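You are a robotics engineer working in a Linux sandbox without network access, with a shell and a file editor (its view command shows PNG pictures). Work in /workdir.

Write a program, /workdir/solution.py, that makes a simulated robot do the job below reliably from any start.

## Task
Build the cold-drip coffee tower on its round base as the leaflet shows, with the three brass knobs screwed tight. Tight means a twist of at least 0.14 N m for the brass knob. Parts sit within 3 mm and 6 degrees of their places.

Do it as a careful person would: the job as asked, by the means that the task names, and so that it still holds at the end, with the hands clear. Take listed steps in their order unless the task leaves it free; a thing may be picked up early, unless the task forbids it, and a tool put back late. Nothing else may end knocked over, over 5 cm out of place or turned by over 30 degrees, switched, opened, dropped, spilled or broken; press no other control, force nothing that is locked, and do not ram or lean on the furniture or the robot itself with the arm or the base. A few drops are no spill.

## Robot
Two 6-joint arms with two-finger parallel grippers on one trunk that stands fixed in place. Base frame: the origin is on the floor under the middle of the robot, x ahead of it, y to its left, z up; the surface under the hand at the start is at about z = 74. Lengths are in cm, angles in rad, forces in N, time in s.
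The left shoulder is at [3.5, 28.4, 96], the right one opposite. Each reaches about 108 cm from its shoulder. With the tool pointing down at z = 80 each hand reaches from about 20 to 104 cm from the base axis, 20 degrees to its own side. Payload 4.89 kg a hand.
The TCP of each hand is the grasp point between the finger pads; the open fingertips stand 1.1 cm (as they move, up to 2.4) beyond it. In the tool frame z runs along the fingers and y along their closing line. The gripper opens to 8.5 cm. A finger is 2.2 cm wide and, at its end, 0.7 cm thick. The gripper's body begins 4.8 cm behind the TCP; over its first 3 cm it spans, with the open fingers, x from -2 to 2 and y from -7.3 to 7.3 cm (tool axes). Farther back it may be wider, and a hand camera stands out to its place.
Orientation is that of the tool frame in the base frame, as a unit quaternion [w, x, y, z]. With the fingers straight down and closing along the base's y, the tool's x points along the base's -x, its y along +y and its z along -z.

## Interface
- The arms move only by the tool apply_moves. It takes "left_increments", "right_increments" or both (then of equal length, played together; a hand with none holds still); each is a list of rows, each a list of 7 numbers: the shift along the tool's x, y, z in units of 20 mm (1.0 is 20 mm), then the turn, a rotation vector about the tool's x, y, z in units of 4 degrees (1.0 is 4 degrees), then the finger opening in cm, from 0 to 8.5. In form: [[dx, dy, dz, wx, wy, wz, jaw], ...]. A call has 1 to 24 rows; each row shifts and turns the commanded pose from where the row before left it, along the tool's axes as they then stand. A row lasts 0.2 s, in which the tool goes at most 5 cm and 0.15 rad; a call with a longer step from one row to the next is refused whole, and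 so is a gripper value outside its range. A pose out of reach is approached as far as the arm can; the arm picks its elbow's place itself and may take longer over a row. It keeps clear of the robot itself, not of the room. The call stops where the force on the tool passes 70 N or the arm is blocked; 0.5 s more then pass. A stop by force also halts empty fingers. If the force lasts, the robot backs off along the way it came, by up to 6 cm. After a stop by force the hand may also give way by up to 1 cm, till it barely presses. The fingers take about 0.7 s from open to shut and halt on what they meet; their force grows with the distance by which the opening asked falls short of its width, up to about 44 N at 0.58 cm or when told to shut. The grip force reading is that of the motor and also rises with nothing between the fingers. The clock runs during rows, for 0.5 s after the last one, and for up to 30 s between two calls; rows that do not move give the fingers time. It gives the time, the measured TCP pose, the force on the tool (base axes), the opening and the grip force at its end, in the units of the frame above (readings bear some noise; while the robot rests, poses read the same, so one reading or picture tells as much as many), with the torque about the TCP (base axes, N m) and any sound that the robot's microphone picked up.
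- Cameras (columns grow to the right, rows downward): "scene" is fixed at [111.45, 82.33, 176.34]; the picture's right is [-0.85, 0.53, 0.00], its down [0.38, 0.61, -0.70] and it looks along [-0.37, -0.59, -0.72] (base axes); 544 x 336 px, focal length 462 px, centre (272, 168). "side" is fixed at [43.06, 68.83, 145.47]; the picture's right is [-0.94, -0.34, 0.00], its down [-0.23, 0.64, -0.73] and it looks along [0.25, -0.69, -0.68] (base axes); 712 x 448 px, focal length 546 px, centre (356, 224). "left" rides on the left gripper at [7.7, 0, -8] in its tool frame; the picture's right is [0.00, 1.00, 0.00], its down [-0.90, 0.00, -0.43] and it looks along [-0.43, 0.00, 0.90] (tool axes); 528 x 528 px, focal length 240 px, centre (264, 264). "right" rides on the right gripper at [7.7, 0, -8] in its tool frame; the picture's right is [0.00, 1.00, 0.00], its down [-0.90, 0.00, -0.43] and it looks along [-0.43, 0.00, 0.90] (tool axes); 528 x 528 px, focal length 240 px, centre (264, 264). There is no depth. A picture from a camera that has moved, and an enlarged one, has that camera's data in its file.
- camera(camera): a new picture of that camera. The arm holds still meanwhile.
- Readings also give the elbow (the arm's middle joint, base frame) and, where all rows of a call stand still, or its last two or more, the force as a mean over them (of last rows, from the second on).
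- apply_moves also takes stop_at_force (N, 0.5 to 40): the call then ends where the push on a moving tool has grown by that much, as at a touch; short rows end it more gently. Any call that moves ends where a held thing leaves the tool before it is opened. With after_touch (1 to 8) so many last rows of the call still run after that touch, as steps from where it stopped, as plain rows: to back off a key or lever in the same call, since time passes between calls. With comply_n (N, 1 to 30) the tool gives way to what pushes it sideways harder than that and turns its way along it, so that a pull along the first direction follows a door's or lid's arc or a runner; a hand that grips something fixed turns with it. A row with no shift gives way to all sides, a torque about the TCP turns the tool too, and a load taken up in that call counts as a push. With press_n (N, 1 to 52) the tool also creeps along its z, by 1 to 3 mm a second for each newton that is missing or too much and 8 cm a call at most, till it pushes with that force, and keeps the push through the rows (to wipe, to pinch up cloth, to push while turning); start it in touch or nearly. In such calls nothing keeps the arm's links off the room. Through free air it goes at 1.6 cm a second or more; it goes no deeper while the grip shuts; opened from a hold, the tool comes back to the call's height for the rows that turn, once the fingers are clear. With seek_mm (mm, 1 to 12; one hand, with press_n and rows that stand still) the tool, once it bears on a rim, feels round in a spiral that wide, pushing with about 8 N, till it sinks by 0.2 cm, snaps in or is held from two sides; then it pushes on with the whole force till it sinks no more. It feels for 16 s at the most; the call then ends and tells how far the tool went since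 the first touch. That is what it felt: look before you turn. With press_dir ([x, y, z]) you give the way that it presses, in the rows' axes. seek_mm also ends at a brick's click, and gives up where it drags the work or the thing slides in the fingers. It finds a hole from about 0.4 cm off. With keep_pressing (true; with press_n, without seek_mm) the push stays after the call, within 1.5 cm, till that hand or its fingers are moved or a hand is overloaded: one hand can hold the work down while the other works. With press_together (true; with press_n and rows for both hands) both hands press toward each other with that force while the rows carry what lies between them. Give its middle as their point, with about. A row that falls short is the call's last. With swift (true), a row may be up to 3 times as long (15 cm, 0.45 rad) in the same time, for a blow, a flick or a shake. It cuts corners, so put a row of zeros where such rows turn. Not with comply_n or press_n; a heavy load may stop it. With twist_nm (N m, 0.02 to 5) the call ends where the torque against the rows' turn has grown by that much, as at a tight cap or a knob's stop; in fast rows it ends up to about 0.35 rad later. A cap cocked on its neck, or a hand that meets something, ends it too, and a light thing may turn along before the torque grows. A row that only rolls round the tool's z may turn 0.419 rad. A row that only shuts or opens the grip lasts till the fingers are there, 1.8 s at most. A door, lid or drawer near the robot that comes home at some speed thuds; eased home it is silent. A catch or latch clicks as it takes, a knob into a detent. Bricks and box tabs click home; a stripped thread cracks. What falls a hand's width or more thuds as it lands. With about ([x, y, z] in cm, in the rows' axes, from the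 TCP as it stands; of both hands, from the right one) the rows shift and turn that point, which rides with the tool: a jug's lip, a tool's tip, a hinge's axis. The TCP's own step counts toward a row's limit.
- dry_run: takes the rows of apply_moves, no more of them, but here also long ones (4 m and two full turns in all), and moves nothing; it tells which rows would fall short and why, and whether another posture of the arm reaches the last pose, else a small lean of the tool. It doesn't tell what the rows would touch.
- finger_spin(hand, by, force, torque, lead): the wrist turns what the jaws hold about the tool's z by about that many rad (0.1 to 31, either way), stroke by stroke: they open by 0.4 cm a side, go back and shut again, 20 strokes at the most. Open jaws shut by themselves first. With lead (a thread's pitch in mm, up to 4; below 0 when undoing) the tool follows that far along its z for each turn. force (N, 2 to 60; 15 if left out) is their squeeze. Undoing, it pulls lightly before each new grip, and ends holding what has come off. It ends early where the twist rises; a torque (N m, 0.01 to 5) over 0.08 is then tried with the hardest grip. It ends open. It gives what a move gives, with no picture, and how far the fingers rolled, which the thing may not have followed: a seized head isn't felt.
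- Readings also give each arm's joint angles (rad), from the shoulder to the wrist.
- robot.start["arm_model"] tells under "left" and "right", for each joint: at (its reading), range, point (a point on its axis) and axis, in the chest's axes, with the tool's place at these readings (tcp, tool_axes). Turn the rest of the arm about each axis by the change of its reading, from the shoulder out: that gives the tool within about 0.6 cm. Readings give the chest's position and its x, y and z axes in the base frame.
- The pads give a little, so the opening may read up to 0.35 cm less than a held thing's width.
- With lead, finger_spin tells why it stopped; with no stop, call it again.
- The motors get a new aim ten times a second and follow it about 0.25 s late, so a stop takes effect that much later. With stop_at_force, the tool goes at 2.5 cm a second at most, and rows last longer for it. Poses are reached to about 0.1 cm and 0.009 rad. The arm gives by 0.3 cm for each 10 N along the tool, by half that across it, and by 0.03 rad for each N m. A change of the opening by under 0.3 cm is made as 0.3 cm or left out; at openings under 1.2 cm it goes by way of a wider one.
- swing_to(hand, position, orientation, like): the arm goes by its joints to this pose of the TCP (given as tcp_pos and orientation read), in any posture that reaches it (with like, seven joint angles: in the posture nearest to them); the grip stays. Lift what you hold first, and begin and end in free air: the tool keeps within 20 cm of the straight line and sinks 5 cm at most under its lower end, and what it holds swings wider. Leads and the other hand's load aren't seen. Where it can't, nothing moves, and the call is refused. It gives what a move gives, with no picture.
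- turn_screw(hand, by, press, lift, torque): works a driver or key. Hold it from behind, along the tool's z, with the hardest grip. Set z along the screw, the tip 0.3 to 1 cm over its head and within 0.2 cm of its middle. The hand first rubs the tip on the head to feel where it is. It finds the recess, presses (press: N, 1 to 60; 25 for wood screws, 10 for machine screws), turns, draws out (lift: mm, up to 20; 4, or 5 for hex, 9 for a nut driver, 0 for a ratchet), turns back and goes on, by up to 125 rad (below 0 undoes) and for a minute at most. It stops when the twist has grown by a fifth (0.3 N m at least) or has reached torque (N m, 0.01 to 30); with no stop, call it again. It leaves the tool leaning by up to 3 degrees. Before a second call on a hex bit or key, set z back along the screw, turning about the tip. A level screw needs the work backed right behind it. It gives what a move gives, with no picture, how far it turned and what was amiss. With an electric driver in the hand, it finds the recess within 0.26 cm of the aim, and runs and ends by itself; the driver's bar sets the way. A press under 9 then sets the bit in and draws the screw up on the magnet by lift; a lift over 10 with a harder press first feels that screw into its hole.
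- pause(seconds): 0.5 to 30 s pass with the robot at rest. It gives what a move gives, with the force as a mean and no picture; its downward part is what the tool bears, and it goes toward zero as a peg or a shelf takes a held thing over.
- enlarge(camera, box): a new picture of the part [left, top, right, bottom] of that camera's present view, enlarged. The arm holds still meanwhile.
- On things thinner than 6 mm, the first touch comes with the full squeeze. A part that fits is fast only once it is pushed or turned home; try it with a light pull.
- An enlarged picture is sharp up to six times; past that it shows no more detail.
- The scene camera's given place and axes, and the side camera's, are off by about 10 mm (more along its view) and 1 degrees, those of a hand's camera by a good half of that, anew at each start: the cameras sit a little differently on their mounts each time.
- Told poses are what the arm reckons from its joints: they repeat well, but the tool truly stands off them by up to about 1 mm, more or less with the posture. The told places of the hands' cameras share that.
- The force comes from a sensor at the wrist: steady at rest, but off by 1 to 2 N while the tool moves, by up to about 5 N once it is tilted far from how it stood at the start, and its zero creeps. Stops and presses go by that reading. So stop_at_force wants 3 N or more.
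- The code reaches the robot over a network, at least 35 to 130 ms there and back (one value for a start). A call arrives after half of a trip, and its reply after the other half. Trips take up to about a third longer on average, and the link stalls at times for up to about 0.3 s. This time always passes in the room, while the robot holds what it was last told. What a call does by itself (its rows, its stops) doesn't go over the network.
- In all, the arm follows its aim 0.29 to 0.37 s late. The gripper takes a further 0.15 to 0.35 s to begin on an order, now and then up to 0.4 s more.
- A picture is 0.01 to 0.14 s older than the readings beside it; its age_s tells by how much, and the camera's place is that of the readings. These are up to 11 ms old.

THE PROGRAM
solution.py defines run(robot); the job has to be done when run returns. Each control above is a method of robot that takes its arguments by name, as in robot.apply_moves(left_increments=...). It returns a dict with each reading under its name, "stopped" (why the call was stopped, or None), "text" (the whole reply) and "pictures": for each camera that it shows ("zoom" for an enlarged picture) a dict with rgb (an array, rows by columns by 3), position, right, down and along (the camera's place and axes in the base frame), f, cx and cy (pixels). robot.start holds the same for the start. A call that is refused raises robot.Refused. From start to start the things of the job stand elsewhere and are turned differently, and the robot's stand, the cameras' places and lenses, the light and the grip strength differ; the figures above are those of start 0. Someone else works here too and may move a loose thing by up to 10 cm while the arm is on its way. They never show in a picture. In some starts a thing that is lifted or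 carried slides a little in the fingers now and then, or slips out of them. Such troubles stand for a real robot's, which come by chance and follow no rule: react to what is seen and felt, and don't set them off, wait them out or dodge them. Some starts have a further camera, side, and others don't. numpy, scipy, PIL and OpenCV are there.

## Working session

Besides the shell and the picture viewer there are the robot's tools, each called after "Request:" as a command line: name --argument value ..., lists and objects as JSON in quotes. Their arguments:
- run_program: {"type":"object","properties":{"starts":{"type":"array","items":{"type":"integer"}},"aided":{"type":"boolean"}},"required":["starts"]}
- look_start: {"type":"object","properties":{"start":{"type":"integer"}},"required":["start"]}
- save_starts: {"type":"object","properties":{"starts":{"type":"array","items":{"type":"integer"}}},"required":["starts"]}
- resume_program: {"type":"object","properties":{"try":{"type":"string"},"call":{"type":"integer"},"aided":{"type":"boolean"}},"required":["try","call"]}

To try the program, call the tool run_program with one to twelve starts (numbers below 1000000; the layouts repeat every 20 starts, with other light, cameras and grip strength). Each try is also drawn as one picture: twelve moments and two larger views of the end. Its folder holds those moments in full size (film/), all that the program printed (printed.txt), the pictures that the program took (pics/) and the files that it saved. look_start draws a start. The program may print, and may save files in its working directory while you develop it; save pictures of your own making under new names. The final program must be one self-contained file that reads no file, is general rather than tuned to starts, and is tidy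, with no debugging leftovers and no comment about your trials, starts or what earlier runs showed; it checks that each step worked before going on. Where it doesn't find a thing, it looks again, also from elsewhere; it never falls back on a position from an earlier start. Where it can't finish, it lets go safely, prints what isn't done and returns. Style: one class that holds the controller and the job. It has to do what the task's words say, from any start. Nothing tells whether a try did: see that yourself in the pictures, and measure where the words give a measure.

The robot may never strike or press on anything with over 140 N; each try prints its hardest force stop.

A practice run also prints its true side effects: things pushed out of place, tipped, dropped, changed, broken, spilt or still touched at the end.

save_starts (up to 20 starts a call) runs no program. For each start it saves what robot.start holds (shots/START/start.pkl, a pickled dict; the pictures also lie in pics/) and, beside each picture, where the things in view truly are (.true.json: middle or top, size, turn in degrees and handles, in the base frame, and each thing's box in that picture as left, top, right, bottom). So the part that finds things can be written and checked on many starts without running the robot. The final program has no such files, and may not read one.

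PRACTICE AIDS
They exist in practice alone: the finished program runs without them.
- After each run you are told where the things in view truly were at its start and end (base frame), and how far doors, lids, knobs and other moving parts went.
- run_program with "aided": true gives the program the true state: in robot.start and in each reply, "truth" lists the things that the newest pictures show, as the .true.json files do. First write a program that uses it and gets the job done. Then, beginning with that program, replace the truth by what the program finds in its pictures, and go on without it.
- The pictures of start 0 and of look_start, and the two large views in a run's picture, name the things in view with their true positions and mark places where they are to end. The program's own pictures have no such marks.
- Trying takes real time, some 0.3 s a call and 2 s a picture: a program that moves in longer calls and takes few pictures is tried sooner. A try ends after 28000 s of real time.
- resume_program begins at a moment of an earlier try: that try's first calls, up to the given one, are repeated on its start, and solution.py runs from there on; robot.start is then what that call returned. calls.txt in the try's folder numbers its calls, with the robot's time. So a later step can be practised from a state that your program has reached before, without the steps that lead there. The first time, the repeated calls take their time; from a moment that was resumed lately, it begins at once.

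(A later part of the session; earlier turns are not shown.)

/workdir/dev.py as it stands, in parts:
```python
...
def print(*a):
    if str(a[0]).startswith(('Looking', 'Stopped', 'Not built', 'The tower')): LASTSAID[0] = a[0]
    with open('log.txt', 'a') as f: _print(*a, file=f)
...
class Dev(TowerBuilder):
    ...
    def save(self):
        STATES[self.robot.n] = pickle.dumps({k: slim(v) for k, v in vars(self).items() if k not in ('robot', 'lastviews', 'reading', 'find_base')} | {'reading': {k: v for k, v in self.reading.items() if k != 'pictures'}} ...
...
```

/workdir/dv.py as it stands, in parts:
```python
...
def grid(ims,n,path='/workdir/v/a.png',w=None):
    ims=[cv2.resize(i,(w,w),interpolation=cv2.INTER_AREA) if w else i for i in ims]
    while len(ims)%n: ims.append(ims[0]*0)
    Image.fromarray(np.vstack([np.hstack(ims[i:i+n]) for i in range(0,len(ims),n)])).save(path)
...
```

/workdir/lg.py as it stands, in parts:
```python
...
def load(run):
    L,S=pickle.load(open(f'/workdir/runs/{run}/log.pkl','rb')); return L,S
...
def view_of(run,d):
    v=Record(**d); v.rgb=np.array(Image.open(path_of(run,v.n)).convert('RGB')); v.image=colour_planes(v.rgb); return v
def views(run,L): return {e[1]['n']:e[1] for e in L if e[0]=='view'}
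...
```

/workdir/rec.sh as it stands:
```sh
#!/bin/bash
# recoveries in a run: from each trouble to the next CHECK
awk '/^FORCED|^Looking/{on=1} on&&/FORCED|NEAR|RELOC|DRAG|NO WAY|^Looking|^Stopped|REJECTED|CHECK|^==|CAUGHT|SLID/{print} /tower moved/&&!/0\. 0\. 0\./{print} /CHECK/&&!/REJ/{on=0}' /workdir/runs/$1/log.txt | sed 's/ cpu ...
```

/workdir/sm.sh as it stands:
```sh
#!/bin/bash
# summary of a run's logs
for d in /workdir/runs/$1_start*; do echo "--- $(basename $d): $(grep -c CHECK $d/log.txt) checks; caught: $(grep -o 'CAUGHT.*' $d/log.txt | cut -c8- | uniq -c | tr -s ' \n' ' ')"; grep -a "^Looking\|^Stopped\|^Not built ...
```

```bash
cd /workdir && ./sm.sh 025 | grep -v SLID | cut -c1-160; for s in 313 314 315 316; do echo "-- $s"; ./rec.sh 025_start$s 24; done
```

```text
--- 025_start313: 20 checks; caught:  1 funnel 1 middle shelf 10 flask lid 
Looking again: the valve stem slipped out of the fingers.
The tower is built and its knobs are tight.
calls 762 real 3779 s cpu 256
--- 025_start314: 19 checks; caught:  1 long post 
Looking again: the valve stem slipped out of the fingers.
Looking again: the flask lid slipped out of the fingers.
Looking again: neither hand can take the flask lid to its place.
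ended: last
calls 996 real 5713 s cpu 906
--- 025_start315: 18 checks; caught:  1 brew cylinder 1 short post 1 knob 
Looking again: the long post slipped out of the fingers.
Looking again: the valve stem slipped out of the fingers.
Looking again: the valve stem did not stay where it was put.
ended: last
calls 800 real 5796 s cpu 1735
--- 025_start316: 16 checks; caught:  4 middle shelf 7 brew cylinder 2 top shelf 
Looking again: the carafe is not where it was.
Looking again: the brew cylinder would not go home.
Looking again: the short post slipped out of the fingers.
Looking again: the knob slipped out of the fingers.
Looking again: neither hand can take the knob to its place.
ended: last
calls 1010 real 5573 s cpu 1035
--- 025_start317: 16 checks; caught: 
Looking again: the knob slipped out of the fingers.
Looking again: the fingers did not get hold of the knob.
Looking again: neither hand can take the knob to its place.
Looking again: the fingers did not get hold of the knob.
Looking again: neither hand can take the knob to its place.
Looking again: the fingers did not get hold of the knob.
Looking again: neither hand can take the knob to its place.
ended: last
calls 1218 real 5712 s cpu 1022
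--- 025_start318: 18 checks; caught: 
Looking again: the brew cylinder slipped out of the fingers.
Looking again: the fingers did not get hold of the brew cylinder.
Looking again: the valve stem slipped out of the fingers.
Looking again: neither hand can take the valve stem to its place.
ended: last
calls 842 real 5757 s cpu 1466
-- 313
FORCED DROP valve stem row 13 of 27 [55 37 128]
Looking again: the valve stem slipped out of the fingers.
 NEAR [84 2.6 74 ] [609, 611, 613] valve stem mid[89.7 6.8 75.5] axis[-0.18 -0.97 0.19] q0.28 
 NEAR [75.5 4.1 74 ] [615, 618, 620] valve stem mid[69.9 3.5 78.4] axis[0.05 -0.76 0.65] q0.18 
 NEAR [48.2 13.1 74 ] [623, 625, 627] valve stem mid[50.9 11.9 74.6] axis[0.97 0.23 0 ] q0.72 
 RELOCATE at 627 valve stem mid[50.9 11.9 74.6] axis[0.97 0.23 0 ] q0.72
 DRAG left 9.7 [0 -43 -20] [-9.72 -2.33 0 ]
 NEAR [41.1 9.5 74 ] [635, 637, 639] valve stem mid[41.3 9.7 74.6] axis[0.97 0.25 0.03] q0.65 
== valve stem #640 t1343 left grade 1.7 pick [46.6 11.9 76.8] lean [-21 34] yaw 7 goal [58.4 3.9 99.5] axis [0 0 1] lean [0 -52] yaw -28
 SLID hand valve stem q0.74 mm[-4.6 0 5.2] r[0 1.4 0 ]
 CHECK valve stem q0.62 mm[0.1 0.02 -0.96] lean 1.1 
-- 314
FORCED DROP valve stem row 23 of 31 [64 -4 128]
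Looking again: the valve stem slipped out of the fingers.
 NEAR [67.5 -2.4 74 ] [723, 725, 727] valve stem mid[66.1 -1.4 75.7] axis[0.2 -0.96 0.21] q0.70 
 RELOCATE at 727 valve stem mid[66.1 -1.4 75.7] axis[0.2 -0.96 0.21] q0.70
== valve stem #728 t1428 left grade 5.4 pick [66.9 -5.1 78.7] lean [0 -20] yaw -78 goal [80 -4.4 74.6] axis [0.5 0.9 0 ] lean [0 -8] yaw 60
 NEAR [83.2 1.4 74 ] [750, 752, 754] valve stem mid[83.3 1.5 74.6] axis[0.51 0.86 0 ] q0.71 
== valve stem #755 t1508 left grade 3.8 pick [86.3 6.5 76.8] lean [0 30] yaw 60 goal [67.9 -16.4 99.4] axis [0 0 1] lean [0 -60] yaw -25
 CHECK valve stem q0.62 mm[0.45 -0.47 -0.73] lean 0.5 
FORCED DROP flask lid row 15 of 30 [50 -54 120]
Looking again: the flask lid slipped out of the fingers.
 NEAR [96 -64.1 74 ] [823, 825, 827] flask lid mid[94.4 -64.9 76.6] axis[0.82 -0.3 0.48] q0.15 
 NEAR [88.8 -75.9 74 ] [830, 832, 834] flask lid mid[89.9 -75.8 74.9] axis[0 0 1] q0.18 
 NEAR [74.8 -28.1 74 ] [837, 839, 841] flask lid mid[78.6 -29.3 76.9] axis[-0.05 -0.87 -0.49] q0.29 
 NEAR [67.9 -16.3 101.2] [844, 846, 848] flask lid mid[65.1 -10.1 103.2] axis[-0.15 -0.16 0.98] q0.30 
 NEAR [67.9 -16.3 90.2] [851, 853, 856] flask lid mid[74.2 -17.6 91.7] axis[0.19 0.02 0.98] q0.32 
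 NEAR [67.9 -16.2 76.3] [859, 862, 864] flask lid mid[65.8 -12.7 80.2] axis[0.14 -0.99 0 ] q0.32 
 RELOCATE at 864 flask lid mid[65.8 -12.7 80.2] axis[0.14 -0.99 0 ] q0.32
 NO WAY
Looking again: neither hand can take the flask lid to its place.
 NEAR [96 -64.1 74 ] [889, 891, 893] flask lid mid[94.8 -64.4 77 ] axis[-0.92 0.16 -0.35] q0.14 
 NEAR [88.8 -75.9 74 ] [896, 898, 900] flask lid mid[89.9 -75.8 74.9] axis[0 0 1] q0.18 
 NEAR [46.8 9.9 74 ] [903, 905, 907] flask lid mid[45.9 13.6 76.9] axis[-0.86 0 -0.51] q0.22 
 NEAR [67.9 -16.3 101.2] [910, 912, 914] flask lid mid[71.5 -14.6 104.3] axis[-0.83 -0.56 0 ] q0.31 
 NEAR [67.9 -16.3 90.2] [917, 919, 922] flask lid mid[74.1 -13.7 94.5] axis[-0.76 -0.65 0 ] q0.35 
-- 315
FORCED DROP long post row 23 of 34 [67 -4 109]
Looking again: the long post slipped out of the fingers.
 NEAR [58.8 -2.6 74 ] [177, 179, 181] long post mid[57.6 -1.4 75 ] axis[-0.74 0.68 0 ] q0.74 
== long post #182 t329 right grade 7.2 pick [55.3 0.7 76.7] lean [0 37] yaw 137 goal [69.5 -5.5 75.3] axis [0 0 1] lean [0 -53] yaw 54
 CHECK long post q0.92 mm[0.62 0.29 0.68] lean 0.0 
FORCED DROP valve stem row 7 of 28 [70 36 112]
Looking again: the valve stem slipped out of the fingers.
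 NEAR [78.8 -13.3 74 ] [681, 683, 685] valve stem mid[83.8 -19.1 75.3] axis[-0.91 -0.41 0.01] q0.18 
 NEAR [95.5 -5.8 74 ] [688, 690, 692] valve stem mid[99.2 -2.4 77.1] axis[0.3 0.86 -0.4 ] q0.19 
 NEAR [78.8 -27.3 74 ] [695, 697, 699] valve stem mid[80.8 -25.3 79.6] axis[-0.63 0.26 0.73] q0.20 
 NEAR [73.1 -0.5 101.2] [702, 704, 706] valve stem mid[64.7 -6 109.7] axis[-0.81 -0.03 0.59] q0.29 
 NEAR [73.1 -0.5 90.3] [709, 712, 714] valve stem mid[80.6 -7.1 91.3] axis[-0.94 0.33 -0.1 ] q0.32 
 NEAR [73.1 -0.4 76.3] [716, 718, 721] valve stem mid[82.2 3.9 77.5] axis[-0.72 -0.69 -0.01] q0.33 
 RELOCATE at 721 valve stem mid[82.2 3.9 77.5] axis[-0.72 -0.69 -0.01] q0.33
 DRAG left 17.9 [0 -43 -100] [7.25 6.89 0 ]
 NEAR [89.4 10.8 76.8] [732, 734, 736] valve stem mid[95 7.4 84.7] axis[-0.46 0.25 0.85] q0.20 
Looking again: the valve stem did not stay where it was put.
 NEAR [94.8 -2.3 74 ] [760, 762, 764] valve stem mid[100.4 3.2 76.3] axis[-0.15 -0.97 0.21] q0.16 
 NEAR [78.8 -13.3 74 ] [767, 769, 771] valve stem mid[84.7 -19 75.3] axis[-0.83 -0.55 -0.12] q0.19 
 NEAR [78.8 -27.3 74 ] [774, 776, 778] valve stem mid[80.7 -25.3 79.8] axis[-0.64 0.26 0.73] q0.20 
 NEAR [73.1 -0.5 101.2] [781, 783, 785] valve stem mid[76.2 1.5 106.7] axis[-0.01 -0.87 -0.49] q0.29 
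 NEAR [73.1 -0.5 90.3] [788, 791, 793] valve stem mid[80.2 -4.8 91.4] axis[-0.98 0.18 -0.11] q0.31 
 NEAR [73.1 -0.4 76.3] [795, 797, 800] valve stem mid[82.2 3.9 77.6] axis[-0.73 -0.69 -0.03] q0.32 
-- 316
Looking again: the carafe is not where it was.
 NEAR [74.5 -15.7 74 ] [103, 105, 107] carafe mid[74.7 -15.7 77.6] axis[0 0 1] q0.57 
== carafe #108 t228 right grade 17.5 pick [74.7 -15.7 80.6] lean [0 -0] yaw 20 goal [72.7 12 77 ] axis [0 0 1] lean [0 -0] yaw 29
 CHECK carafe q0.83 mm[-0.36 -0.28 0.53] lean 0.0 
Looking again: the brew cylinder would not go home.
 NEAR [57.3 14 74 ] [380, 382, 384] brew cylinder mid[57.3 13.9 78.3] axis[0 0 1] q0.53 
== brew cylinder #388 t660 left grade 17.4 pick [57.3 13.9 82 ] lean [0 0] yaw -20 goal [73 12.1 87 ] axis [0 0 1] lean [0 -0] yaw -11
 SLID hand brew cylinder q0.64 mm[2 0.5 -2.7] r[0.2 0 0 ]
 CHECK brew cylinder q0.69 mm[0.63 0.26 0.95] lean 0.0 
FORCED DROP short post row 16 of 27 [68 20 114]
Looking again: the short post slipped out of the fingers.
 NEAR [50.5 32.8 74 ] [551, 553, 555] short post mid[48.3 32 80.2] axis[0.38 0.55 -0.74] q0.14 
 NEAR [88 -24.5 74 ] [560, 562, 564] short post mid[88.3 -19.4 84 ] axis[-0.39 -0.36 0.85] q0.11 
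 NEAR [73.2 -1.7 74 ] [566, 568, 570] short post mid[77.9 -7.1 83.2] axis[-0.48 -0.05 0.88] q0.21 
 NEAR [72.8 12 90.2] [572, 574, 577] short post mid[69 10.7 91.2] axis[-0.03 -1 0 ] q0.60 
== short post #578 t1098 right grade 4.7 pick [68.9 6.5 92.6] lean [0 -60] yaw 88 goal [76.7 7.2 89.1] axis [0 0 1] lean [0 30] yaw 129
 CHECK short post q0.75 mm[-0.15 0.19 0.43] lean 0.0 
Looking again: the knob slipped out of the fingers.
 NEAR [50.2 37.3 74 ] [693, 695, 697] knob mid[49.9 32.9 76 ] axis[0.18 -0.98 -0.04] q0.13 
 NEAR [92.8 67.5 74 ] [699, 701, 703] knob mid[93.3 67.3 75 ] axis[-0.99 0.15 0 ] q0.18 
 NEAR [51.8 28.5 74 ] [706, 708, 710] knob mid[50.6 33 75 ] axis[-0.43 0.9 0 ] q0.14 
 NEAR [72.7 12 101.2] [714, 716, 718] knob mid[80.7 12.1 104.1] axis[-0.18 -0.96 0.2 ] q0.25 
 NEAR [72.8 12 90.2] [721, 723, 726] knob mid[70.4 9.9 92 ] axis[0.33 -0.94 0 ] q0.30 
 NEAR [72.7 12 76.2] [729, 731, 733] knob mid[80.2 8.9 79.2] axis[-0.62 -0.79 0 ] q0.31 
```

```bash
cd /workdir && grep -a -B8 -A3 "knob slipped" runs/025_start316/log.txt | cut -c1-200; python3 - <<'E'
from off import *
import lg
run='025_start316'; L,S=lg.load(run)
import re
ns=eval(re.findall(r'SEARCH (\[.*?\]) \[.knob',open(f'runs/{run}/log.txt').read())[0]); print(ns)
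V=lg.views(run,L); grid([lg.view_of(run,V[n]).rgb[::-1,::-1] for n in [ns[3],ns[4],ns[5],ns[0],ns[1],ns[2]]],3)
E
```

```text
      joint short post [661, 662] q0.77 d[ 0.68 -0.11  0.18] r[-0.  -0.  -0.2] 0.91 0.67
      joint top shelf [661, 662] q0.96 d[1.   0.12 0.34] r[-0.2 -0.1  0.2] 0.84 0.91 0.67
   CHECK top shelf q0.96 mm[ 0.29 -0.77  0.22] lean 0.0 
== knob #663 t1229 cpu615 left grade 15.8 pick [58.2  7.7 76.7] lean [ 0. -0.] yaw -20 goal [ 75.   17.8 101.2] axis [0. 0. 1.] lean [0. 0.] yaw 49
      fit knob [665] q0.93 d[0.84 1.54 0.  ] r[ 0. -0.  0.]
      fit knob [668] q0.94 d[-0.19 -0.09  0.  ] r[ 0. -0.  0.]
      gap 2.09 F[0.5, -0.7, 0.3]
   #672 apply_ {} z111.07 F[0.5, -1.2, -1.4] gap0.00 stopped in row 10  heard: thud, thud | stopped in row 10 (left hand): the held thing left the tool; the commanded pose is now the measured one
Looking again: the knob slipped out of the fingers.
STOCK at 672 Looking again: the knob slipped out of the fingers.
tower moved [0. 0. 0.]
  SEARCH [680, 682, 684, 686, 688, 690] ['knob']
  NEAR [50.2 37.3 74. ] [693, 695, 697] knob mid[49.9 32.9 76. ] axis[ 0.18 -0.98 -0.04] q0.13 cpu 3
[680, 682, 684, 686, 688, 690]
```

View /workdir/v/a.png

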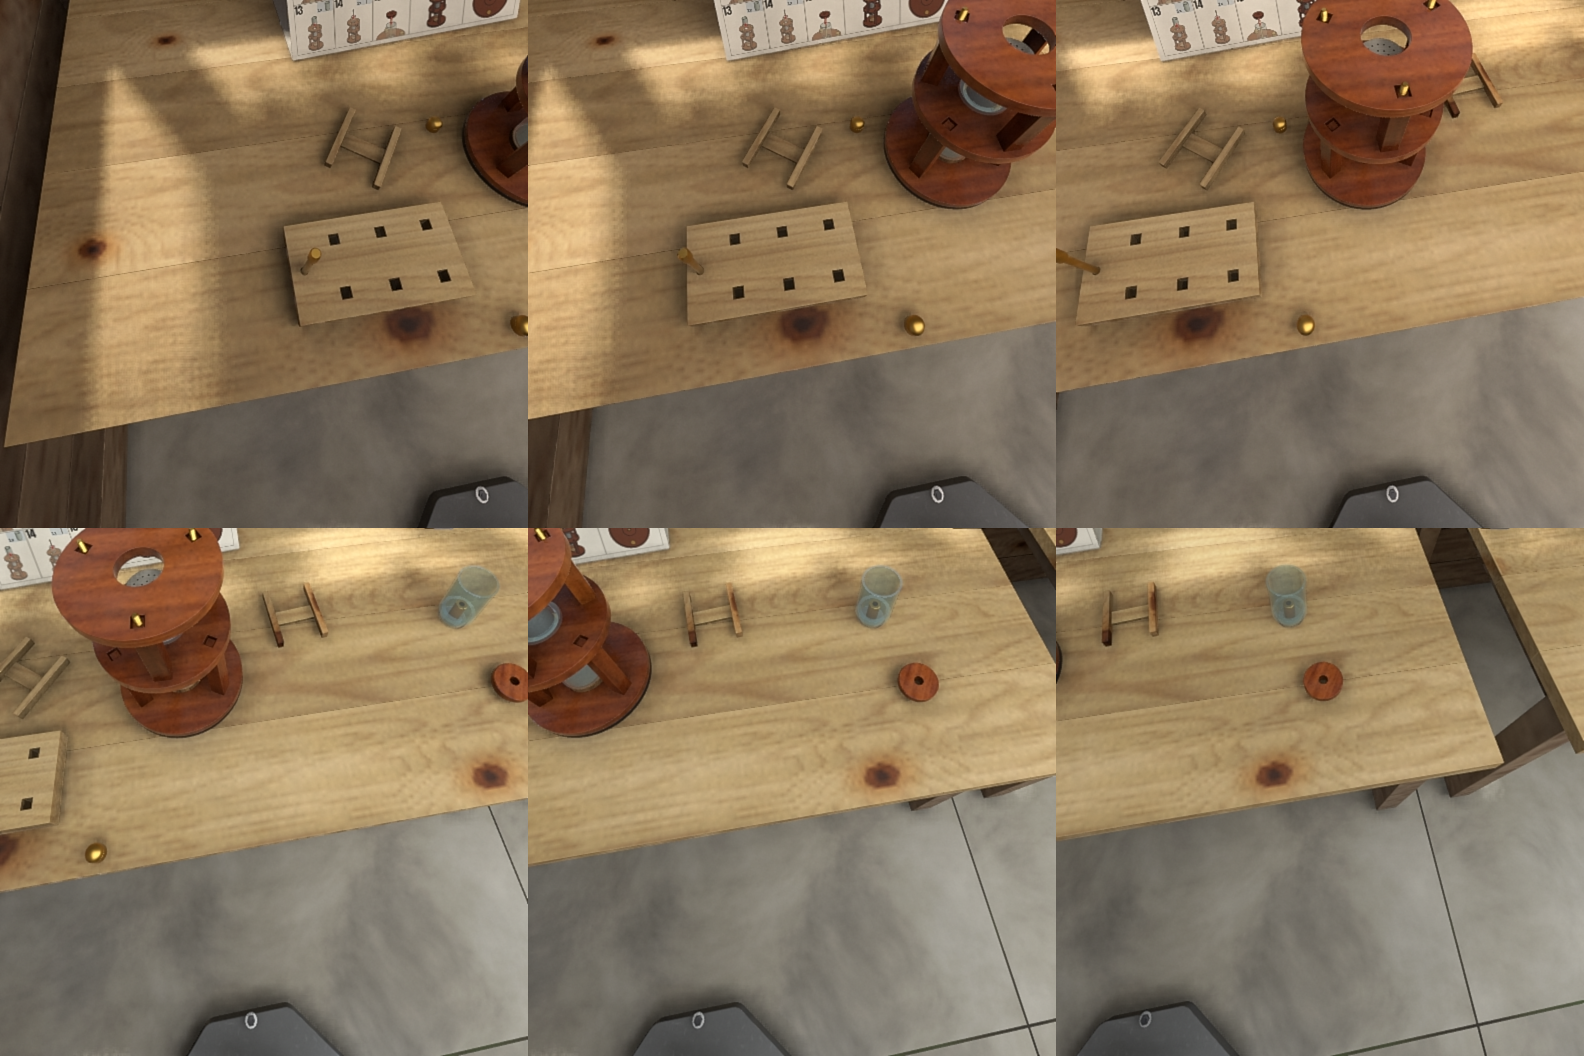

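```bash
cd /workdir && ls runs/025_start316/film | tail -5; ls runs/025_start316/pics | grep -v zoom | grep png; python3 - <<'E'
from PIL import Image
import glob
im=Image.open('/workdir/runs/025_start316/film.png'); print(im.size)
w,h=im.size; im.crop((0,int(h*.55),w,h)).save('/workdir/v/a.png')
E
```

```text
07_972s.png
08_1238s.png
09_1631s.png
10_1983s.png
11_2296s.png
000_left.png
000_right.png
000_scene.png
000_side.png
1014_scene.png
102_scene.png
409_scene.png
568_scene.png
728_scene.png
890_scene.png
953_scene.png
(1280, 1000)
```

View /workdir/v/a.png

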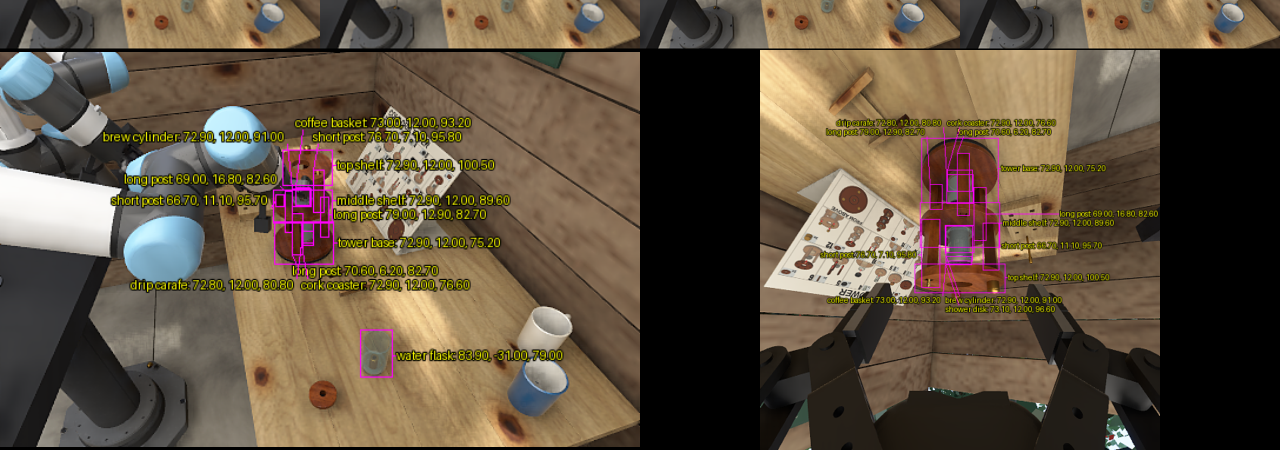

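```bash
cd /workdir && grep -a "^calib" runs/025_start316/log.txt; sed -n '/== middle shelf/,/== basket/p' runs/025_start316/log.txt | grep -av "^   #.*stop_at\|joint" | cut -c1-150 | head -70
```

```text
calib left [72.83 11.98 74.  ] 0.83
calib right [72.79 12.04 74.  ] 0.76
== middle shelf #245 t414 cpu55 left grade 17.2 pick [74.4 45.3 76.9] lean [-6.  7.] yaw 24 goal [72.8 12.  88.8] axis [0. 0. 1.] lean [0. 0.] yaw -11
      fit middle shelf [247] q0.92 d[-0. -0.  0.] r[ 0. -0. -0.]
      fit middle shelf [250] q0.95 d[-0.  0. -0.] r[ 0.  0. -0.]
      gap 5.83 F[0.9, -0.2, 0.2]
         hand middle shelf q0.96 mm[ 1.3 -0.1  1.3] r[0.2 0.5 0.8]
         hand middle shelf q0.97 mm[0.  0.1 0.1] r[-0. -0. -0.]
      over seat 1.03 CAUGHT middle shelf
    SLID hand middle shelf q0.97 mm[-0.1 -0.2 -0.3] r[ 0.5 -2.5  0. ]
         hand middle shelf q0.96 mm[0.3 0.2 0.2] r[-0.1 -0.   0. ]
      over seat 0.67 CAUGHT middle shelf
      over seat 0.96 CAUGHT middle shelf
      over seat 0.62 
      over seat 0.62 CAUGHT middle shelf
   #289 apply_ {'press_n': 12.0} z91.66 F[0.0, -0.6, 9.9] gap5.83  
   #290 apply_ {'press_n': 25.0} z91.18 F[-1.8, 0.5, 18.0] gap5.89  
      release over seat 0.17
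   CHECK middle shelf q0.42 mm[-1.    0.02  2.1 ] lean 0.0 
== brew cylinder #294 t490 cpu68 left grade 17.3 pick [57.2 14.  82. ] lean [-0.  0.] yaw -40 goal [72.7 12.1 86.9] axis [0. 0. 1.] lean [0. 0.] yaw -
      fit brew cylinder [296] q0.64 d[1.04 0.71 0.01] r[-0.  0.  0.]
      fit brew cylinder [299] q0.55 d[-0.03 -0.11  0.01] r[ 0.  0. -0.]
      gap 4.61 F[0.3, -0.5, 0.6]
    SLID hand brew cylinder q0.64 mm[ 1.9  0.5 -1.6] r[0.1 0.3 0. ]
         hand brew cylinder q0.65 mm[ 0.2  0.1 -0.3] r[ 0.1 -0.1  0. ]
      over seat 3.80 CAUGHT brew cylinder
         hand brew cylinder q0.65 mm[0.4 0.2 0. ] r[ 0.  -1.4  0. ]
         hand brew cylinder q0.66 mm[-0.4 -0.4 -0.2] r[ 0.1  0.1 -0. ]
      over seat 2.92 
      over seat 2.11 CAUGHT brew cylinder
   #322 apply_ {'press_n': 12.0} z95.48 F[0.3, -0.4, -0.5] gap4.61  
   #323 apply_ {'press_n': 25.0} z95.04 F[-2.9, -0.7, 21.1] gap4.61  
    SLID hand brew cylinder q0.68 mm[ 0.8  0.3 -1.2] r[-0.3 -5.4 -0. ]
tower moved [0. 0. 0.]
         hand brew cylinder q0.55 mm[-0.5  0.2  1. ] r[-0.2  0.2 -0. ]
         hand brew cylinder q0.66 mm[ 0.6 -0.2 -1.5] r[-0.2 -0.2 -0. ]
      over seat 3.88 CAUGHT brew cylinder
         hand brew cylinder q0.67 mm[ 0.4 -0.2 -0.2] r[-0.3 -0.1 -0. ]
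      over seat 3.88 CAUGHT brew cylinder
      over seat 3.87 CAUGHT brew cylinder
      over seat 3.87 CAUGHT brew cylinder
      over seat 2.87 
      over seat 2.12 CAUGHT brew cylinder
   #363 apply_ {'press_n': 12.0} z96.65 F[-1.2, -0.2, 10.2] gap4.61  
   #364 apply_ {'press_n': 25.0} z95.03 F[-2.0, 0.0, 14.5] gap4.61  
    SLID hand brew cylinder q0.72 mm[ 0.4 -0.  -0.3] r[ 0.1 -4.7  0. ]
Looking again: the brew cylinder would not go home.
STOCK at 366 Looking again: the brew cylinder would not go home.
      release over seat -12.77
  NEAR [57.3 14.  74. ] [380, 382, 384] brew cylinder mid[57.3 13.9 78.3] axis[ 0. -0.  1.] q0.53 cpu 22
tower moved [0. 0. 0.]
== brew cylinder #388 t660 cpu103 left grade 17.4 pick [57.3 13.9 82. ] lean [-0.  0.] yaw -20 goal [73.  12.1 87. ] axis [-0.  0.  1.] lean [-0. -0.]
      fit brew cylinder [390] q0.61 d[-0.31  0.74  0.01] r[-0.  0.  0.]
      fit brew cylinder [393] q0.57 d[-0.06  0.03  0.02] r[-0.  0.  0.]
      gap 4.61 F[0.4, -0.6, 0.8]
    SLID hand brew cylinder q0.64 mm[ 2.   0.5 -2.7] r[0.2 0.  0. ]
         hand brew cylinder q0.64 mm[-0.1 -0.1  0.4] r[ 0.1  0.  -0. ]
      over seat 2.89 
      over seat 0.08 
      release over seat 0.08
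   CHECK brew cylinder q0.69 mm[0.63 0.26 0.95] lean 0.0 
== basket #413 t702 cpu106 right grade 15.2 pick [ 63.1 -15.4  81. ] lean [ 0. -8.] yaw 20 goal [72.9 12.1 89.9] axis [0. 0. 1.] lean [ 0. -8.] yaw 29
```

```bash
cd /workdir && sed -n '/== middle shelf/,/== brew/p' runs/025_start316/log.txt | grep -a "#2[5-9]\|joint middle" | cut -c1-130; python3 lg.py 025_start316 259 267 293 258 292 305
```

```text
      joint middle shelf [255, 256] q0.96 d[-0.2   0.7   1.83] r[ 0.  -0.1 -0.5] 0.86 0.87 0.78
      joint middle shelf [258, 259] q0.97 d[-0.01  0.08 -0.15] r[ 0. -0.  0.] 0.92 0.85 0.85
   #264 apply_ {'stop_at_force': 5.0} z92.15 F[0.2, -0.9, -1.2] gap5.83 stopped in row 12  
      joint middle shelf [266, 267] q0.97 d[-0.55  0.29  1.07] r[-0.   0.1 -0.2] 0.90 0.85 0.85
      joint middle shelf [269, 270] q0.96 d[-0.25  0.25 -0.21] r[ 0.1 -0.  -0. ] 0.90 0.91 0.84
   #275 apply_ {'stop_at_force': 5.0} z91.73 F[0.1, -0.7, 1.2] gap5.83 stopped in row 17  
   #281 apply_ {'stop_at_force': 5.0} z91.99 F[0.5, -0.2, 0.6] gap5.83 stopped in row 14  
   #288 apply_ {'stop_at_force': 5.0} z91.68 F[-0.3, -0.6, 0.9] gap5.83 stopped in row 4 ( 
   #289 apply_ {'press_n': 12.0} z91.66 F[0.0, -0.6, 9.9] gap5.83  
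   #290 apply_ {'press_n': 25.0} z91.18 F[-1.8, 0.5, 18.0] gap5.89  
      joint middle shelf [293, 294] q0.42 d[-0.63 -1.04  1.94] r[ 0.7 -2.  -0.2] 0.94 0.94 0.83
== brew cylinder #294 t490 cpu68 left grade 17.3 pick [57.2 14.  82. ] lean [-0.  0.] yaw -40 goal [72.7 12.1 86.9] axis [0. 0. 1.Traceback (most recent call last):
  File "/workdir/lg.py", line 28, in <module>
    import sys; show(sys.argv[1],[int(x) for x in sys.argv[2:]],cols=3 if len(sys.argv)<9 else 4,w=None if len(sys.argv)<9 else 440)
                ~~~~^^^^^^^^^^^^^^^^^^^^^^^^^^^^^^^^^^^^^^^^^^^^^^^^^^^^^^^^^^^^^^^^^^^^^^^^^^^^^^^^^^^^^^^^^^^^^^^^^^^^^^^^^^^^^^^^
  File "/workdir/lg.py", line 19, in show
    if not fs: ims.append(view_of(run,views(run,L)[n]).rgb); continue
                                      ~~~~~~~~~~~~^^^
KeyError: 292
```

View /workdir/v/a.png

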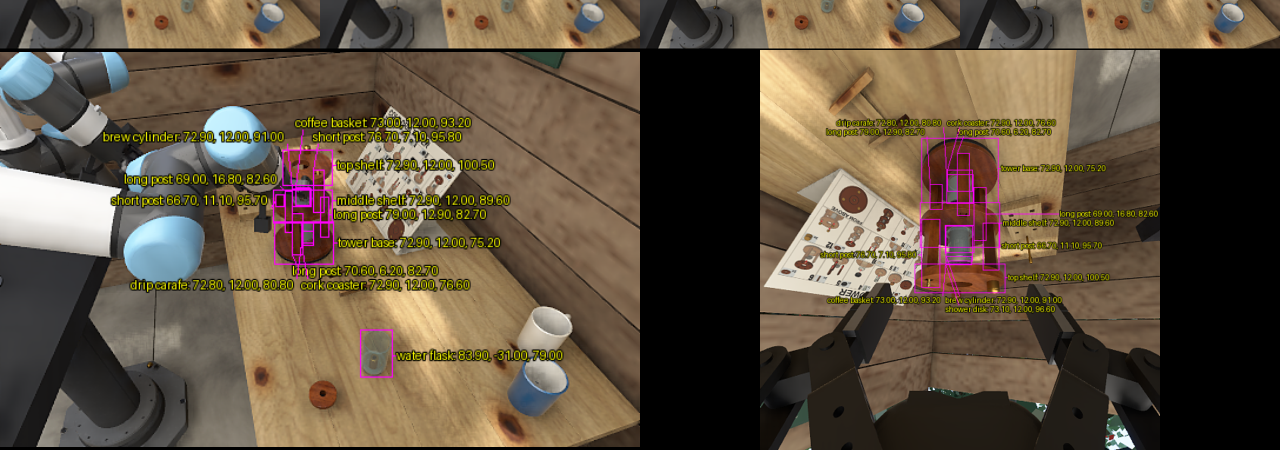

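```bash
cd /workdir && python3 lg.py 025_start316 259 267 294 258 293 306
```

```text
Traceback (most recent call last):
  File "/workdir/lg.py", line 28, in <module>
    import sys; show(sys.argv[1],[int(x) for x in sys.argv[2:]],cols=3 if len(sys.argv)<9 else 4,w=None if len(sys.argv)<9 else 440)
                ~~~~^^^^^^^^^^^^^^^^^^^^^^^^^^^^^^^^^^^^^^^^^^^^^^^^^^^^^^^^^^^^^^^^^^^^^^^^^^^^^^^^^^^^^^^^^^^^^^^^^^^^^^^^^^^^^^^^
  File "/workdir/lg.py", line 19, in show
    if not fs: ims.append(view_of(run,views(run,L)[n]).rgb); continue
                                      ~~~~~~~~~~~~^^^
KeyError: 306
```

View /workdir/v/a.png

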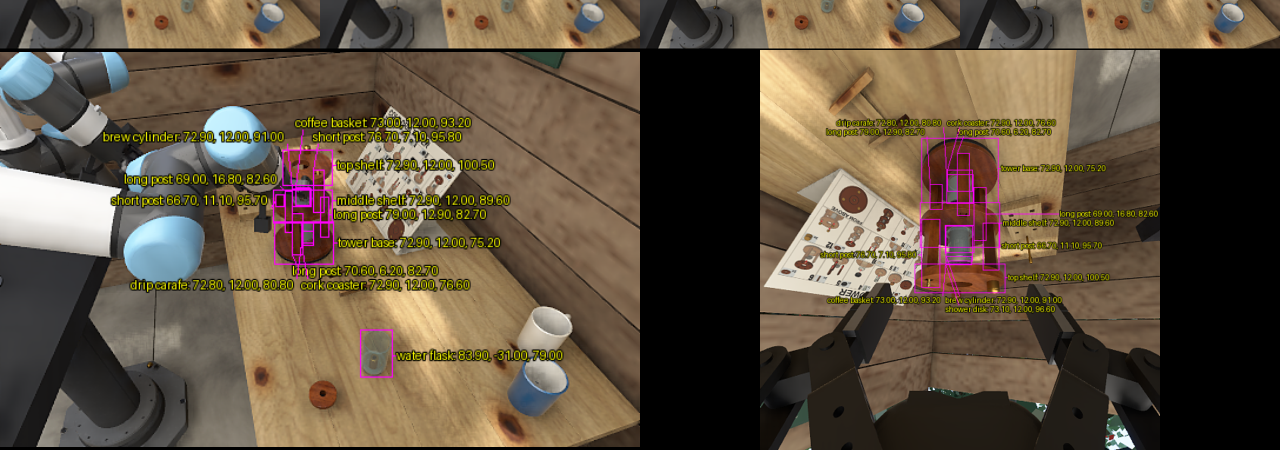

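```bash
cd /workdir && python3 lg.py 025_start316 259 267 294 258 266 293 && echo ok
```

```text
ok
```

View /workdir/v/a.png

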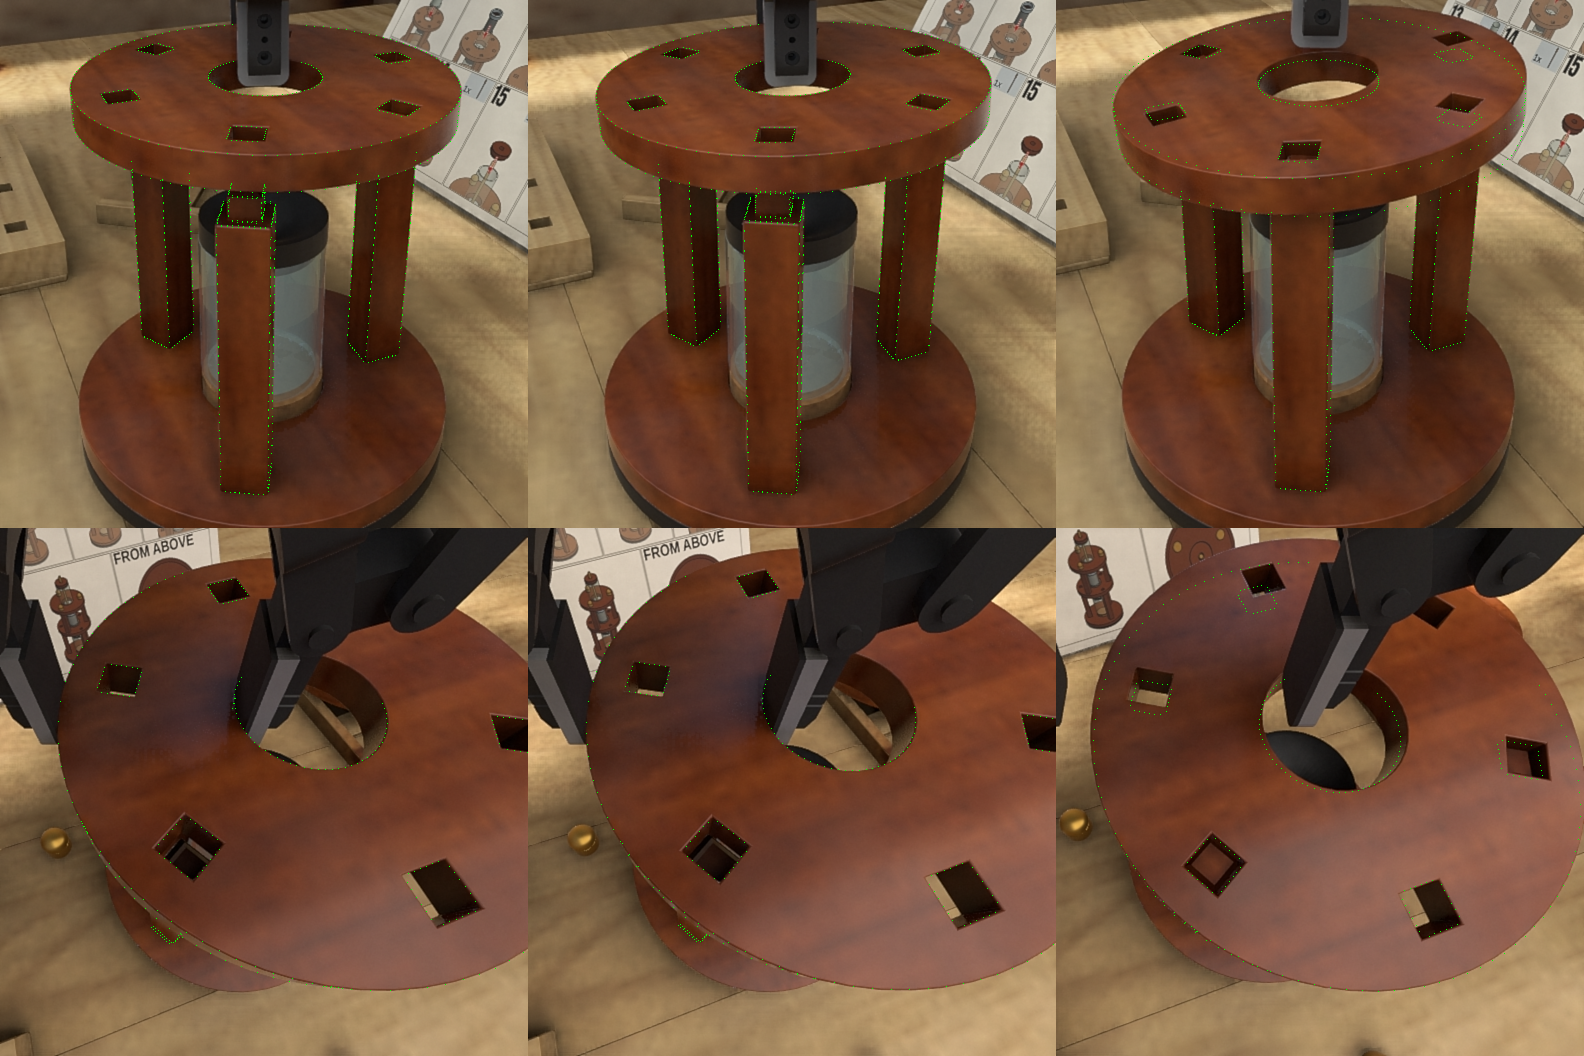

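```bash
cd /workdir && sed -n '/== flask lid/,$p' runs/025_start313/log.txt | grep -av "^   #.*stop_at" | cut -c1-130 | head -50; sed -n '/== top shelf/,/CHECK/p' runs/025_start316/log.txt | grep -av "^   #.*stop_at\|joint" | cut -c1-130;  sed -n '/== middle shelf/,/CHECK/p' runs/025_start313/log.txt | grep -av "^   #.*stop_at\|joint" | cut -c1-130; grep -ah "CHECK.*shelf" runs/02[345]*/log.txt | sed 's/.* q/q/; s/ mm.*//' | sort | uniq -c | tr '\n' ' '
```

```text
== flask lid #672 t1403 cpu239 right grade 16.5 pick [ 56.1 -45.1  76.9] lean [ 0. -0.] yaw -0 goal [ 58.4   4.1 108.3] axis [-0. 
      fit flask lid [674] q0.92 d[0.26 0.5  0.  ] r[ 0. -0. -0.]
      fit flask lid [677] q0.93 d[0.14 0.04 0.  ] r[ 0. -0. -0.]
      gap 5.81 F[0.4, 0.9, -0.4]
      joint flask [683, 684] q0.66 d[ 0.07 -0.22  0.12] r[-0. -0.  0.] 0.71
      joint flask lid [683, 684] q0.84 d[-0.22 -0.05  0.25] r[-0.5  0.8  0. ] 0.66 0.68
    SLID hand flask lid q0.84 mm[ 0.7  0.2 -2.3] r[0.  2.8 0. ]
      joint flask [686, 687] q0.65 d[-0.08 -0.23  0.02] r[-0. -0.  0.] 0.70
      joint flask lid [686, 687] q0.84 d[-0.11 -0.2  -0.15] r[-0.  0.  0.] 0.65 0.70
         hand flask lid q0.84 mm[ 0.2 -0.1  0.1] r[ 0.  0. -0.]
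      over seat 3.82 
      over seat 1.45 
      joint flask [691, 692] q0.63 d[-0.09  0.18  0.11] r[-0. -0.  0.] 0.62
      joint flask lid [691, 692] q0.88 d[ 0.33  0.11 -0.03] r[ 0.1 -0.1  0. ] 0.63 0.61
         hand flask lid q0.88 mm[-0.3 -0.1  0. ] r[ 0.  -0.2 -0. ]
      over seat 0.68 CAUGHT flask lid
      joint flask [699, 700] q0.64 d[-0.03  0.16  0.06] r[-0. -0.  0.] 0.58
      joint flask lid [699, 700] q0.87 d[ 0.03  0.1  -0.07] r[ 0.1 -0.2 -0. ] 0.64 0.59
         hand flask lid q0.87 mm[0.2 0.2 0.1] r[ 0.  -0.8  0. ]
      over seat 0.62 CAUGHT flask lid
      over seat 0.61 CAUGHT flask lid
      over seat 0.61 CAUGHT flask lid
      over seat 0.47 CAUGHT flask lid
      over seat 0.55 CAUGHT flask lid
      over seat 0.47 CAUGHT flask lid
      over seat 0.67 CAUGHT flask lid
      joint flask [738, 739] q0.64 d[ 0.27 -0.27 -0.01] r[-0. -0. -0.] 0.58
      joint flask lid [738, 739] q0.89 d[ 0.1   0.03 -0.14] r[ 0.  -0.1 -0. ] 0.64 0.57
    SLID hand flask lid q0.89 mm[-0.4 -0.3  1. ] r[ 0. -9.  0.]
      joint flask [741, 742] q0.65 d[0.17 0.3  0.03] r[-0. -0.  0.] 0.65
      joint flask lid [741, 742] q0.86 d[-0.34  0.03  0.08] r[-0.1  0.1 -0. ] 0.66 0.69
         hand flask lid q0.86 mm[ 0.2  0.2 -0. ] r[0.  0.2 0. ]
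      over seat 0.69 CAUGHT flask lid
      over seat 0.68 CAUGHT flask lid
      over seat 0.19 
      over seat -0.00 
      release over seat -0.00
      joint flask [758, 759] q0.67 d[ 0.01 -0.07  0.11] r[ 0. -0.  0.] 0.72
      joint flask lid [758, 759] q0.83 d[-1.1   0.41  0.18] r[ 0.3  0.7 -0. ] 0.66 0.71
   CHECK flask lid q0.83 mm[-0.74  1.01  0.1 ] lean 0.0 
The tower is built and its knobs are tight.
calls 762 real 3779 s cpu 256
== top shelf #617 t1150 cpu602 right grade 15.3 pick [85.4 -8.2 78.4] lean [-9.  1.] yaw -82 goal [72.8 12.  99.7] axis [0. 0. 1.]
      fit top shelf [620] q0.94 d[ 0.  0. -0.] r[ 0. -0. -0.]
      fit top shelf [623] q0.95 d[ 0.  0. -0.] r[ 0. -0. -0.]
      gap 5.80 F[-0.2, -0.1, 0.2]
         hand top shelf q0.96 mm[ 0.9 -0.5 -0.4] r[-0.1  0.1 -0.5]
         hand top shelf q0.96 mm[-0.   0.1 -0. ] r[-0.1  0.1 -0.1]
      over seat 1.84 
         hand top shelf q0.96 mm[-0.2  0.1  0. ] r[-0.   0.   0.1]
      over seat 1.10 CAUGHT top shelf
         hand top shelf q0.96 mm[ 0.2 -0.   0.2] r[ 0.  -0.3  0.1]
      over seat 1.16 CAUGHT top shelf
      over seat 0.23 
      over seat 0.05 
      release over seat 0.05
   CHECK top shelf q0.96 mm[ 0.29 -0.77  0.22] lean 0.0 
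== middle shelf #191 t284 cpu36 left grade 17.3 pick [77.3 33.1 77.3] lean [-1.  9.] yaw 3 goal [58.5  4.1 88.9] axis [0. 0. 1.] l
      fit middle shelf [193] q0.94 d[-0.  0.  0.] r[ 0.  0. -0.]
      fit middle shelf [196] q0.94 d[-0. -0.  0.] r[-0.  0.  0.]
      gap 5.81 F[0.2, 0.2, 0.9]
         hand middle shelf q0.96 mm[ 0.3 -0.2  0.1] r[ 0.2  0.2 -0.1]
         hand middle shelf q0.96 mm[-0.2  0.5 -0.6] r[-0.1  0.   0. ]
      over seat 0.48 
      over seat 0.48 CAUGHT middle shelf
   #212 apply_ {'press_n': 12.0} z91.46 F[-2.3, 0.3, 11.9] gap5.81  
   #213 apply_ {'press_n': 25.0} z91.42 F[-2.8, 1.5, 23.6] gap5.81  
    SLID hand middle shelf q0.96 mm[-0.4 -0.3  3. ] r[0.1 0.4 0. ]
      release over seat 0.15
   CHECK middle shelf q0.95 mm[-1.1  -0.53  1.09] lean 0.0 
      1 q0.42       4 q0.94      13 q0.95       8 q0.96       3 q0.97 
```

```bash
cd /workdir && ./rec.sh 025_start317 14; ./rec.sh 025_start318 24; grep -a -B7 -m1 "did not get hold" runs/025_start318/log.txt | cut -c1-170
```

```text
FORCED DROP knob row 8 of 22 [49 -10 108]
Looking again: the knob slipped out of the fingers.
 NEAR [93.8 -6 74 ] [448, 450, 452] knob mid[97.9 -3.3 77.9] axis[0.99 -0.06 0.13] q0.33 
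 NEAR [58.2 35.5 74 ] [455, 457, 459] knob mid[57.8 38.9 78.4] axis[-0.94 0.34 0.02] q0.21 
 NEAR [97.2 -52.5 74 ] [465, 467, 469] knob mid[97.7 -54.8 75 ] axis[0.84 0.55 0 ] q0.14 
 NEAR [68 -3 101.2] [472, 474, 476] knob mid[64.5 4.2 105.7] axis[-0.99 0.13 0.07] q0.24 
 NEAR [68 -3.1 90.3] [479, 481, 483] knob mid[64.3 -3.3 93.6] axis[0.88 -0.48 0 ] q0.31 
 NEAR [68 -3 76.3] [486, 488, 490] knob mid[71.1 -0.4 80.1] axis[-0.06 -1 0 ] q0.31 
 RELOCATE at 490 knob mid[97.9 -3.3 77.9] axis[0.99 -0.06 0.13] q0.33
== knob #491 t842 right grade 7.9 pick [97 -3.9 79.4] lean [20 -15] yaw -3 goal [59.9 -29.2 75 ] axis [0.5 -0.9 0 ] lean [0 -8] yaw -60
Looking again: the fingers did not get hold of the knob.
 NEAR [93.8 -6 74 ] [519, 521, 523] knob mid[97.8 -3.3 77.4] axis[-0.24 0.97 0.09] q0.31 
 NEAR [58.2 35.5 74 ] [526, 528, 530] knob mid[57.8 38.8 78.4] axis[-0.94 0.34 0.02] q0.22 
 NEAR [97.2 -52.5 74 ] [536, 538, 540] knob mid[97.8 -54.8 75 ] axis[-0.98 -0.19 0 ] q0.15 
FORCED DROP brew cylinder row 9 of 17 [69 -13 104]
Looking again: the brew cylinder slipped out of the fingers.
 NEAR [68.5 -16.5 74 ] [241, 243, 245] brew cylinder mid[69.3 -14.7 77.6] axis[-0.34 -0.88 -0.33] q0.53 
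 RELOCATE at 245 brew cylinder mid[69.3 -14.7 77.6] axis[-0.34 -0.88 -0.33] q0.53
== brew cylinder #246 t406 right grade 6.1 pick [69.6 -14 79.4] lean [1 -49] yaw 69 goal [84.5 -50.8 74.3] axis [0 0 1] lean [0 60] yaw 80
Looking again: the fingers did not get hold of the brew cylinder.
 NEAR [68.5 -16.3 74 ] [273, 275, 277] brew cylinder mid[69.1 -14.7 77.5] axis[-0.35 -0.88 -0.33] q0.52 
 RELOCATE at 277 brew cylinder mid[69.1 -14.7 77.5] axis[-0.35 -0.88 -0.33] q0.52
== brew cylinder #278 t475 right grade 5.6 pick [68.2 -16.8 78.3] lean [-2 -49] yaw 69 goal [84.5 -50.8 74.3] axis [0 0 1] lean [0 60] yaw 80
 NEAR [84.5 -50.8 74.3] [299, 301, 303] brew cylinder mid[84.6 -50.8 78.3] axis[0 0 1] q0.65 
== brew cylinder #304 t542 right grade 17.4 pick [84.6 -50.8 82 ] lean [0 -0] yaw 0 goal [73.2 -3 86.8] axis [0 0 1] lean [0 0] yaw 29
 CHECK brew cylinder q0.70 mm[0.83 0.24 0.86] lean 0.0 
FORCED DROP valve stem row 11 of 29 [53 30 126]
Looking again: the valve stem slipped out of the fingers.
 NEAR [86.2 4 74 ] [685, 687, 689] valve stem mid[82.2 3 80.4] axis[0.02 0.25 0.97] q0.21 
 NEAR [89 -42 74] [694, 696, 698] valve stem mid[82.3 -37.9 83.5] axis[-0.55 -0.4 0.74] q0.16 
 NEAR [78.8 9.7 74 ] [701, 703, 705] valve stem mid[73.2 7.8 78.8] axis[-0.77 0.2 0.61] q0.18 
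 NEAR [73.3 -3.2 101.1] [709, 711, 713] valve stem mid[72.6 -12.3 106.6] axis[-0.46 -0.59 0.66] q0.27 
 NEAR [73.3 -3.1 90.2] [715, 717, 719] valve stem mid[65.3 -2.8 96.7] axis[-0.65 0.15 0.74] q0.28 
 NEAR [73.3 -3.1 76.2] [722, 724, 726] valve stem mid[75.9 -6.7 82.3] axis[0.41 0.42 -0.81] q0.30 
 RELOCATE at 726 valve stem mid[75.9 -6.7 82.3] axis[0.41 0.42 -0.81] q0.30
 NO WAY
Looking again: neither hand can take the valve stem to its place.
 NEAR [86 4 74] [749, 751, 753] valve stem mid[87.2 6 79.5] axis[-0.72 -0.5 0.48] q0.23 
  SEARCH [228, 230, 232, 234, 236, 238] ['brew cylinder']
  NEAR [ 68.5 -16.5  74. ] [241, 243, 245] brew cylinder mid[ 69.3 -14.7  77.6] axis[-0.34 -0.88 -0.33] q0.53 cpu 15
  RELOCATE at 245 brew cylinder mid[ 69.3 -14.7  77.6] axis[-0.34 -0.88 -0.33] q0.53
== brew cylinder #246 t406 cpu65 right grade 6.1 pick [ 69.6 -14.   79.4] lean [  1. -49.] yaw 69 goal [ 84.5 -50.8  74.3] axis [0. 0. 1.] lean [ 0. 60.] yaw 80
      fit brew cylinder [248] q0.62 d[-0.4   0.17  0.03] r[-0.  0. -0.]
      fit brew cylinder [251] q0.66 d[-1.48 -0.04  0.07] r[-0.   0.  -0.7]
      gap 5.62 F[0.3, -1.5, 0.4]
Looking again: the fingers did not get hold of the brew cylinder.
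```

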